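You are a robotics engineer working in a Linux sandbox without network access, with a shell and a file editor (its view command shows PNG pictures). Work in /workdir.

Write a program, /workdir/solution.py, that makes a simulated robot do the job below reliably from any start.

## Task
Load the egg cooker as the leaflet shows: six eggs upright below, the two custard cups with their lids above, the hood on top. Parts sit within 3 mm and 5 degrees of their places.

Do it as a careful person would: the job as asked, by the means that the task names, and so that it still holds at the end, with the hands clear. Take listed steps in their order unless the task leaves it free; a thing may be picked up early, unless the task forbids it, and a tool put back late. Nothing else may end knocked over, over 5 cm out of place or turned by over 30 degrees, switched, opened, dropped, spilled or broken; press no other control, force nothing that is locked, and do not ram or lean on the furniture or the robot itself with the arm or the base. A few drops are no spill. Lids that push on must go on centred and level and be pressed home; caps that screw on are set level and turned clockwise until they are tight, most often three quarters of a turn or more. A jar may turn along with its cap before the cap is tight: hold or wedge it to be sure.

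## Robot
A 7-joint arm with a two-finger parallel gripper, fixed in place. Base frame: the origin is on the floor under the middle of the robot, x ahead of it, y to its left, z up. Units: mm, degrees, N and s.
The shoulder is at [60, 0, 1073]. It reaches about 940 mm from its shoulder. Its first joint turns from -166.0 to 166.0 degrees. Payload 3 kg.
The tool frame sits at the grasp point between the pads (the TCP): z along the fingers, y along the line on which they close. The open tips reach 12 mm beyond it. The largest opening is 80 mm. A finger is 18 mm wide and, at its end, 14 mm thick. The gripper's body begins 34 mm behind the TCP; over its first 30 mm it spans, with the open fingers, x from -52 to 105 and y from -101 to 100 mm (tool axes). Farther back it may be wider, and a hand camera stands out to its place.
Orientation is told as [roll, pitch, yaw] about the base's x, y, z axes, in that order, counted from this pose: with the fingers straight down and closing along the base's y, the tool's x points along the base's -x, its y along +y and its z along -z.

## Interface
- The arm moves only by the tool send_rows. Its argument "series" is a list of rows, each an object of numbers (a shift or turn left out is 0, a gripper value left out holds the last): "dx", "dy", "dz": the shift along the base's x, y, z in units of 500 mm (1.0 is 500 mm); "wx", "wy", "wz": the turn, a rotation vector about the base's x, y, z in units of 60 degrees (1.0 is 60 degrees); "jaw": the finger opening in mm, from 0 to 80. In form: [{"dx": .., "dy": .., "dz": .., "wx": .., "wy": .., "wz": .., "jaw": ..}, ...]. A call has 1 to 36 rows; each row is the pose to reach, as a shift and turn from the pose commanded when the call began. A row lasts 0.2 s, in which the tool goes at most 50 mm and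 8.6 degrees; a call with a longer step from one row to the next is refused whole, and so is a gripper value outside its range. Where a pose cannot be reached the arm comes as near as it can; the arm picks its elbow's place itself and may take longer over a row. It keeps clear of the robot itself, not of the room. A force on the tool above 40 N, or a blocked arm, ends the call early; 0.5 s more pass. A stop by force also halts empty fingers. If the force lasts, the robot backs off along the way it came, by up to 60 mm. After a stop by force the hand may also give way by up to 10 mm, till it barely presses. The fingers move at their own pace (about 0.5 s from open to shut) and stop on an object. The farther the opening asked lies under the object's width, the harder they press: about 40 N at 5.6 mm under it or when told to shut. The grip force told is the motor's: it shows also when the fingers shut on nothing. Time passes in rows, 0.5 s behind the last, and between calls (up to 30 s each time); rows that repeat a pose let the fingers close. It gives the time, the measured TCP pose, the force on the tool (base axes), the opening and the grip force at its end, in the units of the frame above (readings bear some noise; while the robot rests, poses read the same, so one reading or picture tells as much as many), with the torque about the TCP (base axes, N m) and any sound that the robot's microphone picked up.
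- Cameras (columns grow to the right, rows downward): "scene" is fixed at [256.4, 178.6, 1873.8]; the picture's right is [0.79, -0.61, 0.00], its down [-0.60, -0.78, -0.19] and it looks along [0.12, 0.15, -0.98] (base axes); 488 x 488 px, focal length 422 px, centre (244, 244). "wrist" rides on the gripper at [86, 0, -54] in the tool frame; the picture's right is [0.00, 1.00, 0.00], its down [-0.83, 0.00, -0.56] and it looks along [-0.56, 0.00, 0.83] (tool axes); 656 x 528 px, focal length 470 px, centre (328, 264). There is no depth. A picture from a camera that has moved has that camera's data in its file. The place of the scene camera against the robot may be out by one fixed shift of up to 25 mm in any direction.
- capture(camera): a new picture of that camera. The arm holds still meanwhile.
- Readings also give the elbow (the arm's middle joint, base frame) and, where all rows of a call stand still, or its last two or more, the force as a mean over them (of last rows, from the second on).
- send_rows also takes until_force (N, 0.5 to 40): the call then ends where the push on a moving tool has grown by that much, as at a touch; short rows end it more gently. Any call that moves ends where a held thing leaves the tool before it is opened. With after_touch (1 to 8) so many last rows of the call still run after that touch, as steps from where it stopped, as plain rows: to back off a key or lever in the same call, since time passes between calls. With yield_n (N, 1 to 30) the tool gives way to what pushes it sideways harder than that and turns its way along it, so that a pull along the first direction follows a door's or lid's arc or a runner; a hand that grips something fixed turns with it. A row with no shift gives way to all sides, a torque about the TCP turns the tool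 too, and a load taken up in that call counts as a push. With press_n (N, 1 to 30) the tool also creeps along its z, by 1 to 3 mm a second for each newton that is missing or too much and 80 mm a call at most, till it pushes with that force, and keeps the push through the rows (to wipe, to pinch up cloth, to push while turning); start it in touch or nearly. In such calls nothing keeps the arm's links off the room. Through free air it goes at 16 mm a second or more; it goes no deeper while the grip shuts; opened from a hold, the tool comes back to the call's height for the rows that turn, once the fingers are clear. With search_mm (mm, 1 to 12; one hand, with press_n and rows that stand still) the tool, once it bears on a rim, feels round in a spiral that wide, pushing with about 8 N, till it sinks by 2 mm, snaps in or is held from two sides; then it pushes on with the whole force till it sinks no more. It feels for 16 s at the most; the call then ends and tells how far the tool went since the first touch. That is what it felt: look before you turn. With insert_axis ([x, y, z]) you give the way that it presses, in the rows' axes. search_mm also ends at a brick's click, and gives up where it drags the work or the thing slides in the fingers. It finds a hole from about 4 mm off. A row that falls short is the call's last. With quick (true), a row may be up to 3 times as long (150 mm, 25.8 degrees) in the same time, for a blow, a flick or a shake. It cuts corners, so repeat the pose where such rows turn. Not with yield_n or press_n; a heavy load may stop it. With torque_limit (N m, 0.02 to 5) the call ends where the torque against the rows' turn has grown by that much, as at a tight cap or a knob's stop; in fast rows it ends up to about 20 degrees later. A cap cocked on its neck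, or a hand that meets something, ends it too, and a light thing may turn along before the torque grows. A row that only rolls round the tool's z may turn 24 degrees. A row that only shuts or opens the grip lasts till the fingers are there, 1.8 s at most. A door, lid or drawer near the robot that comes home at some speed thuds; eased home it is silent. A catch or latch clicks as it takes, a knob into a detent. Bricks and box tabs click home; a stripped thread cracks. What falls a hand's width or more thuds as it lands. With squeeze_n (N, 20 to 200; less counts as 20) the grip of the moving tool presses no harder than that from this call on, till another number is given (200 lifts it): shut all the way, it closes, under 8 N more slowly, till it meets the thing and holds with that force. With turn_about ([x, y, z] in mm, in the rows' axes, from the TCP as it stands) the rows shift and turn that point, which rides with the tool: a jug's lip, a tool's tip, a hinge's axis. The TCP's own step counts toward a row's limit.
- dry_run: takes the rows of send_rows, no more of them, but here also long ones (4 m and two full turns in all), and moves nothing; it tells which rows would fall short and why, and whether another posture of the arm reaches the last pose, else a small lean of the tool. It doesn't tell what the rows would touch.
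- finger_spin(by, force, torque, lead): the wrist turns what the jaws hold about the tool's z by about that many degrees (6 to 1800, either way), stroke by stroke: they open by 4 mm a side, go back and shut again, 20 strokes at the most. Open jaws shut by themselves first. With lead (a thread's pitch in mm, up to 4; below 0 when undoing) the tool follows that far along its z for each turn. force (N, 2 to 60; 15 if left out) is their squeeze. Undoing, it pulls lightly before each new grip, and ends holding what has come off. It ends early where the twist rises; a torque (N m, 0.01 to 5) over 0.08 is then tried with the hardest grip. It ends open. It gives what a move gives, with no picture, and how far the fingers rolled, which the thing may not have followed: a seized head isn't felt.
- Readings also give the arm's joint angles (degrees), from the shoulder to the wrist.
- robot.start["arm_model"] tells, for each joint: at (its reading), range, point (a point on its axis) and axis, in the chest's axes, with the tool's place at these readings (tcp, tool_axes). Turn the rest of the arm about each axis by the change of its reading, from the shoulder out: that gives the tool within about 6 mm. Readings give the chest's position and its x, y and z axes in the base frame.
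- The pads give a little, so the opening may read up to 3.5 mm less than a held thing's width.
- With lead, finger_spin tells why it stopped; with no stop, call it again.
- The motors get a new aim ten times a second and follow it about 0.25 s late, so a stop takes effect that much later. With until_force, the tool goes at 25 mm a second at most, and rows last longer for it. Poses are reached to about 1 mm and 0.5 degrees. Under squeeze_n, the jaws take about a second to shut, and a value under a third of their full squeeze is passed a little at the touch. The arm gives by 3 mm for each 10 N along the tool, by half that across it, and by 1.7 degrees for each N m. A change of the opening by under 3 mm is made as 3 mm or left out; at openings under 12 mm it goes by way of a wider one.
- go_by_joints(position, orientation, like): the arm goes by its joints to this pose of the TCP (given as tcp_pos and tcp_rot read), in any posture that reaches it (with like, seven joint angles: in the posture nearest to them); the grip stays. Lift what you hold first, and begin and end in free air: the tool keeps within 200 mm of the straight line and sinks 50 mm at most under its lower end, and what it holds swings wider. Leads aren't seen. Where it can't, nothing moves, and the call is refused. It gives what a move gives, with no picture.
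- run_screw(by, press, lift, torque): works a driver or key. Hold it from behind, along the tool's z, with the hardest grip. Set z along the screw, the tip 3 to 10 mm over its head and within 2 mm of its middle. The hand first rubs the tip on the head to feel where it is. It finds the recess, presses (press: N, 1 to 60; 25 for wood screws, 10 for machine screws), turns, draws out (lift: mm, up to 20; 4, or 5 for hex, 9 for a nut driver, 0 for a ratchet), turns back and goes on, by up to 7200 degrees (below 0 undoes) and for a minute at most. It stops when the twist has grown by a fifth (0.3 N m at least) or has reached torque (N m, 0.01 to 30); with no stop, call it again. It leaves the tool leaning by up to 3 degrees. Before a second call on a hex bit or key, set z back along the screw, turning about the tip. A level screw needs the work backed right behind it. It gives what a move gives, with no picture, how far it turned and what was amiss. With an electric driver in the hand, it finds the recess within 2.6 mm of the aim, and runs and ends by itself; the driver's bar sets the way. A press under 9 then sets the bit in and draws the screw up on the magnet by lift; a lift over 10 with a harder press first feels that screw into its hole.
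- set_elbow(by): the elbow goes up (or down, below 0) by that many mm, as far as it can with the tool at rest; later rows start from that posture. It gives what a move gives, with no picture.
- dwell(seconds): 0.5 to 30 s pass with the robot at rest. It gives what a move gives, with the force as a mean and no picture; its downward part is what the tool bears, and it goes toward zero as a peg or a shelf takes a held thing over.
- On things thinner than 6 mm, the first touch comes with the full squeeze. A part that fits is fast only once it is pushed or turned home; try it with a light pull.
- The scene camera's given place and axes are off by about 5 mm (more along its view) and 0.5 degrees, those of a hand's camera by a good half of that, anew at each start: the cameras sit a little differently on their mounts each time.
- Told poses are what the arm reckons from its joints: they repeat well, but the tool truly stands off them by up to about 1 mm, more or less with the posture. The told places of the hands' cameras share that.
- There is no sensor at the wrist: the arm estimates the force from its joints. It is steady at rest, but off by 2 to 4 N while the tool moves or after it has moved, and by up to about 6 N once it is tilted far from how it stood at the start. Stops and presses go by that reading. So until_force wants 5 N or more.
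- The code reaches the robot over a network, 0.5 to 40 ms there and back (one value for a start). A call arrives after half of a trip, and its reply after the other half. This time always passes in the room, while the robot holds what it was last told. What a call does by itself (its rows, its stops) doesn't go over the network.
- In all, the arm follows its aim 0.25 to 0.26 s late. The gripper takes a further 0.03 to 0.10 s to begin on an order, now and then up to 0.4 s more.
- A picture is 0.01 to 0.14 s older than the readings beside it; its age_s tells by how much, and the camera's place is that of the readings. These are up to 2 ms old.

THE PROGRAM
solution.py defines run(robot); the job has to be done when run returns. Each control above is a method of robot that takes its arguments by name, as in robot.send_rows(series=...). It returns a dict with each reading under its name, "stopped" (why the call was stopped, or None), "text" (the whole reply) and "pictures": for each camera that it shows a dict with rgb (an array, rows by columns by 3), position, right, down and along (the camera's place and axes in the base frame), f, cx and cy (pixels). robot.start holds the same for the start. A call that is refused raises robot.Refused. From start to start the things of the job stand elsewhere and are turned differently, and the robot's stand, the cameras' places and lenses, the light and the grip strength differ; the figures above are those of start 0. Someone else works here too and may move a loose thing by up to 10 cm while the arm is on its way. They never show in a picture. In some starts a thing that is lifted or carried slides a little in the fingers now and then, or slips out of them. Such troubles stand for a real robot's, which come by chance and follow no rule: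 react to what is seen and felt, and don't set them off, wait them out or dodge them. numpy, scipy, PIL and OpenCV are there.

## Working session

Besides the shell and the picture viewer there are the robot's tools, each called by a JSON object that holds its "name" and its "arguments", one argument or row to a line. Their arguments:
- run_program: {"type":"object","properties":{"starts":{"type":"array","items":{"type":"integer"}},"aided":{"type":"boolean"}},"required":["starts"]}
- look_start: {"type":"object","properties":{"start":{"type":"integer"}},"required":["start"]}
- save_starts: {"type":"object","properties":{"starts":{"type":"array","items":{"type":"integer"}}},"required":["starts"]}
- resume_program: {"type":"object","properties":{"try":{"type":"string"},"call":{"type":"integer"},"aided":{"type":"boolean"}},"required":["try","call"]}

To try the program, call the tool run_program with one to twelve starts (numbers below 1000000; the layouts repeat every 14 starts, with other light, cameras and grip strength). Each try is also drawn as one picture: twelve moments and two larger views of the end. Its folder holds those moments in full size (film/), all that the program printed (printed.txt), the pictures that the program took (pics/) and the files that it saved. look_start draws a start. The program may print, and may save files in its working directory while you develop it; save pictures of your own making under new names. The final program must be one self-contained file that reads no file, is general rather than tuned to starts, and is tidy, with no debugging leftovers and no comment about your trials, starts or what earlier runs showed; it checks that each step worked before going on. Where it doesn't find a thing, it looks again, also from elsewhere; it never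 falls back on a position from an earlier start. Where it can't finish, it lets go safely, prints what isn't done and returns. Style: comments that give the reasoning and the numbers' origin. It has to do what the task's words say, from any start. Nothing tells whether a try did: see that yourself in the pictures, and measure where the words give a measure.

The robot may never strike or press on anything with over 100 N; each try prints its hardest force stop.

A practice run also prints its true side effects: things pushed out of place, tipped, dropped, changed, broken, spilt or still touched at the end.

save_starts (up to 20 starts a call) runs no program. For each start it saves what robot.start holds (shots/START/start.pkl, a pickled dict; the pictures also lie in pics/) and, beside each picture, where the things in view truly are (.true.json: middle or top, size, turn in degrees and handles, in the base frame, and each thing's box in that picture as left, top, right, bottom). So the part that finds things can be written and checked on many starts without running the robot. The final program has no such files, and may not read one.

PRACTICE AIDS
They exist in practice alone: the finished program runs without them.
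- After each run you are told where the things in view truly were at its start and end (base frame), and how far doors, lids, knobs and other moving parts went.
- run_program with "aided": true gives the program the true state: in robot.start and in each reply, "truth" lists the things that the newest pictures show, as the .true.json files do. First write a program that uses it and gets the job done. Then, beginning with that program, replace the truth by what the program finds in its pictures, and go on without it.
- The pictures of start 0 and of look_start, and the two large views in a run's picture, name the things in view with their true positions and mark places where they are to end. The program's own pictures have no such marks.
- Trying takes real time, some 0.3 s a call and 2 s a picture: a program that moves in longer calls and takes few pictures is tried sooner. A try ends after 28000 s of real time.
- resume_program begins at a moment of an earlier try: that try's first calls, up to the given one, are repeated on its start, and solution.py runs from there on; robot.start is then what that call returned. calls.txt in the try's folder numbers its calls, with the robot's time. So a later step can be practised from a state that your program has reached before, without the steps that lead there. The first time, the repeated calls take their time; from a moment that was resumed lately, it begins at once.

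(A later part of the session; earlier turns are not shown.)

```bash
cd /workdir && cat src/p5_arm.py src/p6_plan.py
```

```text
# ----------------------------------------------------------------------------------------------
# The arm
# ----------------------------------------------------------------------------------------------

class Kinematics:
    """The arm's joints, from the model that the robot gives, to foresee what is in reach."""

    JOINT_MARGIN = 4.0  # the robot's own choice of elbow differs a little from the one made here
    FULL_STRETCH = 713.0  # shoulder to wrist; the links add up to 719, where the arm locks straight

    def __init__(self, start):
        model = start["arm_model"]
        chest = pose(start["chest position"], np.array(start["chest axes"]).T)
        self.zero = np.array(model["at"])
        self.low, self.high = np.array(model["range"]).T
        self.points = apply(chest, model["point"])
        self.axes = unit(np.array(model["axis"]) @ chest[:3, :3].T)
        self.tool = chest @ pose(model["tcp"], spin(spin_of(np.array(model["tool_axes"]).T)))
        self.shoulder = self.points[0]

    def forward(self, joints):
        """The tool's pose, and a point and the direction of each joint's axis."""
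        frame, points, axes = np.eye(4), [], []
        for point, axis, turn in zip(self.points, self.axes, joints - self.zero):
            points.append(apply(frame, point))
            axes.append(frame[:3, :3] @ axis)
            rotation = spin(axis * turn)
            frame = frame @ pose(point - rotation @ point, rotation)
        return frame @ self.tool, np.array(points), np.array(axes)

    def slack(self, tool):
        """How far a pose is short of full stretch.  The wrist lies 207 mm behind the TCP and 88 mm beside that line."""
        offset = apply(tool, (0, 0, -207)) - self.shoulder
        along = offset @ tool[:3, 2]
        return self.FULL_STRETCH - np.hypot(along, np.sqrt(offset @ offset - along ** 2) - 88)

    def forearm(self, joints):
        """Points along the middle of the arm, from the elbow to the wrist."""
        points = self.forward(joints)[1]
        return np.linspace(points[3], points[5], 8)

    def step(self, joints, goal):
        """The joints that reach a pose close by with the least motion, or None."""
        lever = 300.0  # weighs a turn (in radians) against a shift
        for _ in range(12):
            tool, points, axes = self.forward(joints)
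            turn = cv2.Rodrigues(goal[:3, :3] @ tool[:3, :3].T)[0].ravel()
            miss = np.r_[goal[:3, 3] - tool[:3, 3], lever * turn]
            if np.linalg.norm(miss) < 1.0:
                inside = np.minimum(joints - self.low, self.high - joints).min() > self.JOINT_MARGIN
                return joints if inside else None
            jacobian = np.hstack([np.cross(axes, tool[:3, 3] - points), lever * axes]).T
            damped = jacobian @ jacobian.T + 8.0 ** 2 * np.eye(6)
            joints = joints + np.degrees(jacobian.T @ np.linalg.solve(damped, miss))
        return None

    def follow(self, joints, stances):
        """The joints at the end of a path, or None where it leaves the arm's range."""
        for tool in sample_path(stances, 70.0, 15.0):
            joints = self.step(joints, tool) if self.slack(tool) > 0 else None
            if joints is None:
                return None
        return joints


def leg_length(a, b, step, turn):
    return max(np.linalg.norm((b - a)[:3]) / step, np.linalg.norm((b - a)[3:]) / turn)


def sample_path(stances, step, turn):
    for a, b in zip(stances, stances[1:]):
        count = max(1, int(np.ceil(leg_length(a, b, step, turn))))
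        for share in np.arange(1, count + 1) / count:
            yield pose_of(a + share * (b - a))


class Arm:
    """Sends rows to the robot and keeps its last readings."""

    STEP, TURN = 45.0, 7.5  # per row; the interface allows 50 mm and 8.6 degrees
    ROWS = 35  # per call, which leaves one row to come to rest in

    def __init__(self, robot):
        self.robot = robot
        self.kinematics = Kinematics(robot.start)
        self.read(robot.start)

    def read(self, reply):
        turn = Rotation.from_euler("xyz", reply["tcp_rot"], degrees=True).as_matrix()
        self.tool = pose(reply["tcp_pos"], turn @ FINGERS_DOWN)
        self.joints = np.array(reply["joint angles"])
        self.gap = reply["finger_gap"]
        self.force = np.array(reply["force"])
        self.stopped = reply["stopped"]

    @property
    def stance(self):
        return stance_of(self.tool)

    def send(self, poses, **options):
        """One call through these poses.  Rows count from the measured pose, which also takes out
        the small lag that friction leaves after each move."""
        jaw = {"jaw": float(options.pop("jaw"))} if "jaw" in options else {}
        rows = []
        for goal in poses:
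            shift = (goal[:3, 3] - self.tool[:3, 3]) / 500
            turn = spin_of(goal[:3, :3] @ self.tool[:3, :3].T) / 60
            rows.append(dict(zip(("dx", "dy", "dz", "wx", "wy", "wz"), map(float, np.r_[shift, turn])), **jaw))
        self.read(self.robot.send_rows(series=rows, **options))

    def eased_legs(self, stances, pace):
        """The path as lists of row poses.  Each starts and ends gently, and turns by 90 degrees at
        most, so that the rows' rotation vectors stay well under half a turn."""
        for a, b in zip(stances, stances[1:]):
            length = leg_length(a, b, self.STEP * pace, self.TURN * pace)
            pieces = int(np.ceil(max(length / (self.ROWS - 4), np.linalg.norm((b - a)[3:]) / 90)))
            for piece in range(pieces):
                for count in itertools.count(1):
                    middles = np.arange(count) + 0.5
                    speeds = np.minimum(1, np.minimum(middles, count - middles) / 2.5)
                    if speeds.sum() >= length / pieces:
                        break
                shares = (piece + np.cumsum(speeds) / speeds.sum()) / pieces
                yield [pose_of(a + share * (b - a)) for share in shares]

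    def go(self, stances, pace=1.0, **options):
        """Moves through free air along a path that begins at the present stance."""
        calls = []
        for leg in self.eased_legs(stances, pace):
            turned = calls and np.linalg.norm(spin_of(leg[-1][:3, :3] @ calls[-1][0][:3, :3].T))
            if calls and len(calls[-1]) + len(leg) <= self.ROWS and turned < 100:
                calls[-1] += leg
            else:
                calls.append(leg)
        for poses in calls:
            self.send(poses + poses[-1:], **options)
            if self.stopped:
                raise Trouble(f"the arm was stopped: {self.stopped}")
            if distance(self.tool, poses[-1]) > 8:
                raise Trouble("the arm fell short of its aim")

    def swing_to(self, goal, bearing):
        """Goes to a pose in free air by the joints, and ends with the elbow up.  Tells whether it could."""
        turn = Rotation.from_matrix(goal[:3, :3] @ FINGERS_DOWN).as_euler("xyz", degrees=True)
        try:
            self.read(self.robot.go_by_joints(position=goal[:3, 3].tolist(), orientation=turn.tolist(),
                                              like=[float(bearing), 0, 0, 90, 0, 90, 0]))
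        except self.robot.Refused:
            return False
        if self.stopped:
            raise Trouble(f"the arm was stopped: {self.stopped}")
        return True

    def raise_elbow(self):
        """Turns of the hand make the elbow creep sideways and down, which costs reach; this undoes it."""
        shoulder, _, _, elbow, _, wrist, _ = self.kinematics.forward(self.joints)[1]
        if abs((elbow - shoulder) @ unit(np.cross(wrist - shoulder, UP))) > 60:
            self.read(self.robot.set_elbow(by=150))

    def line_to(self, goal):
        """The straight path to a pose close by."""
        start, end = self.stance, stance_of(goal)
        end[3] = start[3] + wrap(end[3] - start[3])
        return [start, end]

    def feel(self, goal, step, limit):
        """Creeps to a pose by `step` mm a row.  Tells whether it met `limit` newtons on the way."""
        poses = list(sample_path(self.line_to(goal), step, 1.5 * step))
        for first in range(0, len(poses), self.ROWS):
            batch = poses[first:first + self.ROWS]
            self.send(batch + batch[-1:], until_force=limit)
            if self.stopped:
                return True
        return False

    def set_gap(self, gap, **options):
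        self.send([self.tool] * 2, jaw=gap, **options)


# ----------------------------------------------------------------------------------------------
# Planning: where the hand fits, how to grip, and the way there
# ----------------------------------------------------------------------------------------------

def walls(half_x, half_y, thickness, top):
    half = thickness / 2
    return ([(side * (half_x - half), 0, top, half, half_y, 0, 0) for side in (-1, 1)]
            + [(0, side * (half_y - half), top, half_x, half, 0, 0) for side in (-1, 1)])


# Things as obstacles: (x, y, top, half length, half width, radius, dome).  Each is a rectangle, grown
# sideways by the radius and all round by the dome, and solid down to the table.  So where the hand
# is clear, it is also clear all the way up.
SOLIDS = dict(
    cooker=[(0, 0, 50, 107, 75, 0, 0), *walls(107, 75, 9, 52), *walls(107, 75, 5, 60),
            (0, 0, 50, 14, 87, 0, 0)],  # the last is its knob
    rack=[(0, 0, PLATE, 95, 63, 0, 0), (0, 0, 42, 14, 3, 0, 0)],
    shelf=[(0, 0, 10, 97, 65, 0, 0), (0, 0, 36, 14, 3, 0, 0)],
    collar=[*walls(101, 69, 3, 63), *walls(101, 69, 9, 52)],
    hood=[(0, 0, 70, 97, 65, 0, 0), (0, 0, 91, 25, 6, 0, 0)],
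    cup=[(0, 0, 40, 0, 0, 28, 0)],
    lid=[(0, 0, 11, 0, 0, 28.5, 0), (0, 0, 26, 0, 0, 8, 0)],
    egg=[(0, 0, z, 0, 0, 0, radius) for z, radius in ((19, 19.5), (25, 21.5), (33, 19.7), (41, 15.3))],
    tray=[(0, 0, TRAY_TOP, 96, 65, 0, 0)],
    leaflet=[(0, LEAFLET_LEAN * z + 100, z + 25, LEAFLET_HALF + 5, 100, 0, 0) for z in np.arange(0, LEAFLET_HEIGHT, 25)],
)


def solids_of(kind, frame):
    """A thing's solids where it stands, each with the cosine and sine of its turn added."""
    solids = np.array(SOLIDS[kind], float)
    solids[:, :3] = apply(frame, solids[:, :3])
    solids[:, 2] += solids[:, 3:5] @ np.abs(frame[2, :2]) + solids[:, 5] * np.hypot(*frame[2, :2])
    yaw = np.radians(heading(frame[:3, 0]))
    return np.column_stack([solids, np.tile((np.cos(yaw), np.sin(yaw)), (len(solids), 1))])


def beside(points, solids):
    """How far each point lies from each solid's outline, as seen from above."""
    x, y, _, half_x, half_y, radius, _, cos, sin = solids.T
    dx, dy = points[:, :1] - x, points[:, 1:2] - y
    out_x = np.maximum(np.abs(cos * dx + sin * dy) - half_x, 0)
    out_y = np.maximum(np.abs(cos * dy - sin * dx) - half_y, 0)
    return np.maximum(np.sqrt(out_x ** 2 + out_y ** 2) - radius, 0)


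def clearance(points, solids):
    above = np.maximum(points[:, 2:] - solids[:, 2], 0)
    return (np.sqrt(beside(points, solids) ** 2 + above ** 2) - solids[:, 6]).min(axis=1)


def box_points(*spans, spacing=14.0):
    """Points on the faces of a box that is given by its spans along x, y and z."""
    grid = np.array(list(itertools.product(*(np.linspace(*span, int(np.ptp(span) / spacing) + 2) for span in spans))))
    return grid[((grid == grid.min(axis=0)) | (grid == grid.max(axis=0))).any(axis=1)]


# The hand in the tool's frame, from the robot's description and from touching the table with it leaning.
HAND_BODY = np.vstack([
    box_points((-22, 22), (-102, 102), (-100, -34)),  # palm
    box_points((-52, -30), (-20, 20), (-90, -44)),  # plug behind the palm
    box_points((72, 106), (-20, 20), (-90, -50)), box_points((20, 80), (-10, 10), (-100, -72)),  # camera and bracket
    *(circles([(0, 0)], 55, 10)[0] + (0, 0, z) for z in range(-290, -100, 35)),  # wrist
    *(circles([(0, 0)], 90, 16)[0] + (0, 0, z) for z in (-115, -170)),  # guiding handle
])


def finger_points(gap):
    """The fingers are 14 mm thick at the tip and 26 mm at the palm."""
    levels = ((12, 9, 14), (4, 9, 14), (-5, 9, 16), (-16, 10, 20), (-30, 11, 26))
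    return np.array([(x * half, side * (gap / 2 + share * thick), z) for z, half, thick in levels
                     for x in (-1, 0, 1) for share in (0, 0.5, 1) for side in (-1, 1)])


def load_points(kind):
    """The lowest and widest parts of a thing."""
    if kind == "egg":
        return np.vstack([circles([(0, 0)], radius, 10)[0] + (0, 0, z) for radius, z in EGG_PROFILE[::45]])
    return circles([(0, 0)], 28.5, 16)[0] if kind in SMALL else rectangle(101, 69, 0, 12)[0]


@dataclass
class Grip:
    tool: np.ndarray  # in the thing's frame
    width: float  # of the thing between the pads
    gap: float  # to come in and to let go with
    cost: float = 0.0

    def load(self, kind):
        return apply(inverse(self.tool), load_points(kind))


PITCHES = (0, 10, -10, 20, -20, 30, -30, 40, -40)
ALL_ROUND = np.arange(0, 360, 15)


def tip_depth(pitch):
    """How far the fingertips reach below the TCP."""
    return 12 * np.cos(np.radians(pitch)) + 9 * abs(np.sin(np.radians(pitch)))


def part_grips(kind):
    """The ways to take anything but an egg.  The hand may pitch about the line on which the fingers close."""
    grips = []
    for pitch in PITCHES:
        tips = tip_depth(pitch)
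        # Each way is (place, yaws, width, cost); the tips stay 2 mm over what is under them.
        if kind in ("rack", "shelf"):  # by the tab's faces or, where the palm has no room for that, by its ends
            place = (0, 0, 30 if kind == "rack" else 26)
            ways = [(place, (0, 180), 6, 0), (place, (90, 270), 28, 2)]
        elif kind == "hood":
            ways = [((0, 0, 72 + tips), (0, 180), 12, 0), ((0, 0, 72 + tips), (90, 270), 50, 2)]
        elif kind == "collar":  # across wall and ledge; in the cooker, the inner finger has room between the eggs
            ways = [((x, side * 64.5, 49), (0, 180), 9, abs(x) / 60) for x in (-31, 0, 31) for side in (-1, 1)]
            ways += [((side * 96.5, 0, 49), (90, 270), 9, 1) for side in (-1, 1)]
        elif kind == "cup":
            ways = [((0, 0, 32), ALL_ROUND, 56, 0)]
        else:
            ways = [((0, 0, 12.5 + tips), ALL_ROUND, 16, 0)]
        for place, yaws, width, cost in ways:
            for yaw in yaws:
                tool = tool_at(place, yaw, pitch)
                if clearance(apply(tool, HAND_BODY), solids_of(kind, pose())).min() > 5:
                    grips += [Grip(tool, width, width + 14, cost), Grip(tool, width, width + 7, cost + 1)]
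    return grips


def egg_grips(egg):
    """The ways to take an egg; best is across its waist.  Yaws count from the way that its narrow end points.

    The TCP stays a little behind the waist, to keep the fingertips off the plate that the egg sits in.
    """
    level = inverse(egg_at((0, 0, 0), 0, tilt(egg) if tilt(egg) > 20 else 0))
    grips = []
    for yaw, pitch, roll, behind in itertools.product(ALL_ROUND, PITCHES, (0, 12, -12), (4, 8)):
        tool = level @ tool_at((0, 0, 0), yaw, pitch) @ pose(axes=spin((roll, 0, 0)))
        askew = tool[2, 1]  # how far the fingers close along the egg's axis
        spread = (EGG_PROFILE[:, 1] - EGG_WAIST) * askew + np.outer((-1, 1), EGG_PROFILE[:, 0]) * np.sqrt(1.001 - askew ** 2)
        tool = tool @ flat(0, (spread.max() + spread.min()) / 2, -behind)
        width, cost = np.ptp(spread), 5 * abs(askew) + (behind - 4) / 2
        grips += [Grip(tool, width, width + 10, cost), Grip(tool, width, width + 6, cost + 1)]
    return grips


def nested(tipped):
    """The pose of an egg that rests in a hole at the origin, with its narrow end tipped toward x."""
    egg = egg_at((0, 0, 0), 0, tipped)
    section = apply(egg, [(side * radius, 0, z) for radius, z in EGG_PROFILE for side in (-1, 1)])
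    section = section[np.argsort(section[:, 2])]
    low, high = np.minimum.accumulate(section[:, 0]), np.maximum.accumulate(section[:, 0])
    rim = np.argmax(high - low >= 2 * HOLE_RADIUS)
    return flat(-(low[rim] + high[rim]) / 2, 0, -section[rim, 2]) @ egg


def lean_cost(tool):
    lean = angle(tool[:3, 2], -UP)
    return (lean / 25) ** 2 if lean < 50 else np.inf


class Planner:
    """Plans among the things as they are known now, leaving out those that are to be moved."""

    def __init__(self, kinematics, table, *left_out):
        self.kinematics = kinematics
        self.solids = np.vstack([(0, 0, table.floor, 2000, 2000, 0, 0, 1, 0)]
                                + [solids_of(thing.kind, thing.pose) for thing in table.things if thing not in left_out])
        self.costs = {}

    def stance(self, tool):
        """The last joint lets the yaw range from 119 degrees right of the arm's bearing to 209 left."""
        stance = stance_of(tool)
        straight = heading(stance[:3] - self.kinematics.shoulder) + 45
        stance[3] = straight + wrap(stance[3] - straight)
        return stance

    def cost(self, tool, gap):
        """How awkward a pose is: 0 if roomy, upright and easily reached, infinite if it can't be taken."""
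        key = (np.round(tool * 50).astype(int).tobytes(), gap)
        if key not in self.costs:
            self.costs[key] = self.judge(tool, gap)
        return self.costs[key]

    def judge(self, tool, gap):
        stance, slack = self.stance(tool), self.kinematics.slack(tool)
        twist = abs(stance[3] - heading(stance[:3] - self.kinematics.shoulder) - 45)
        if twist > 150 or slack < 0:
            return np.inf
        away = beside(tool[None, :3, 3], self.solids)[0]
        # The least room, and the room that is as good as more, is 1.5 and 7 mm for the fingers, 6 and 25 for the rest.
        pinch = (7 - clearance(apply(tool, finger_points(gap)), self.solids[away < 110]).min()) / 5.5
        if pinch <= 1:
            near = self.solids[away < 150 + 5 * angle(tool[:3, 2], -UP)]
            pinch = max(pinch, (25 - clearance(apply(tool, HAND_BODY), near).min()) / 19, 0)
        if pinch > 1:
            return np.inf
        return 4 * pinch ** 2 + lean_cost(tool) + (twist / 130) ** 4 + max(1 - slack / 40, 0) ** 2 * 3

    def route(self, joints, start, goal, gap, load=np.zeros((0, 3))):
        """A path up, across and down, and the joints at its end, or None.

        `load` are points of what is held, in the tool's frame.  They pass 25 mm over everything, as
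        the thing may slide in the fingers, and the hand passes 15 mm over.
        """
        points = np.vstack([HAND_BODY[::2], finger_points(gap), load + (0, 0, 10)])
        start, end = self.stance(start), self.stance(goal)
        inward = np.r_[unit(self.kinematics.shoulder[:2] - (start + end)[:2] / 2), np.zeros(4)]
        ways = []
        for detour in (0, 100, 200):  # toward the robot, round the leaflet
            across = np.array([start, *([(start + end) / 2 + detour * inward] if detour else []), end])
            across[:, 2] = max(start[2], end[2])
            rise = 0.0
            for tool in sample_path([across[0], *across], 25.0, 10.0):
                placed = apply(tool, points)
                under = beside(placed, self.solids) < self.solids[:, 6] + 15
                rise = max(rise, ((self.solids[:, 2] + self.solids[:, 6] + 15 - placed[:, 2:]) * under).max())
            across[:, 2] += rise
            ways.append((rise + detour, [start, *across, end]))
            if rise < 150:
                break
        for _, path in sorted(ways, key=lambda way: way[0]):
            reached = self.kinematics.follow(joints, path)
            if reached is not None and clearance(self.kinematics.forearm(reached), self.solids).min() > 75:
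                return path, reached
        return None

    def best_seat(self, joints, start, kind, grip, seats):
        """The handiest seat that the gripped thing can be taken to, or None."""
        costs = [self.cost(seat @ grip.tool, grip.gap) for seat in seats]
        for index in np.argsort(costs)[:6]:
            goal = seats[index] @ grip.tool
            if costs[index] < np.inf and self.route(joints, start, goal, grip.width, grip.load(kind)):
                return seats[index]
        return None

    def best_grip(self, joints, start, thing, grips, seats):
        """The grip that is handiest at both ends of the move, or None.

        The seats are all alike but for place and yaw, so a grip has the same lean at each.  That
        gives a cheap first estimate, which is firmed up step by step only for the leading grip.
        """
        queue = [(grip.cost + lean_cost(thing.pose @ grip.tool) + lean_cost(seats[0] @ grip.tool), index, 0)
                 for index, grip in enumerate(grips)]
        heapq.heapify(queue)
        effort = 0
        while queue and queue[0][0] < np.inf and effort < 400:
            total, index, step = heapq.heappop(queue)
            grip, tool = grips[index], thing.pose @ grips[index].tool
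            if step == 0:
                heapq.heappush(queue, (total + self.cost(tool, grip.gap) - lean_cost(tool), index, 1))
            elif step == 1:
                there = min(self.cost(seat @ grip.tool, grip.gap) for seat in seats)
                heapq.heappush(queue, (total + there - lean_cost(seats[0] @ grip.tool), index, 2))
                effort += 1
            else:
                way = self.route(joints, start, tool, grip.gap)
                if way and self.best_seat(way[1], tool, thing.kind, grip, seats) is not None:
                    return grip
                effort += 5
        return None
```

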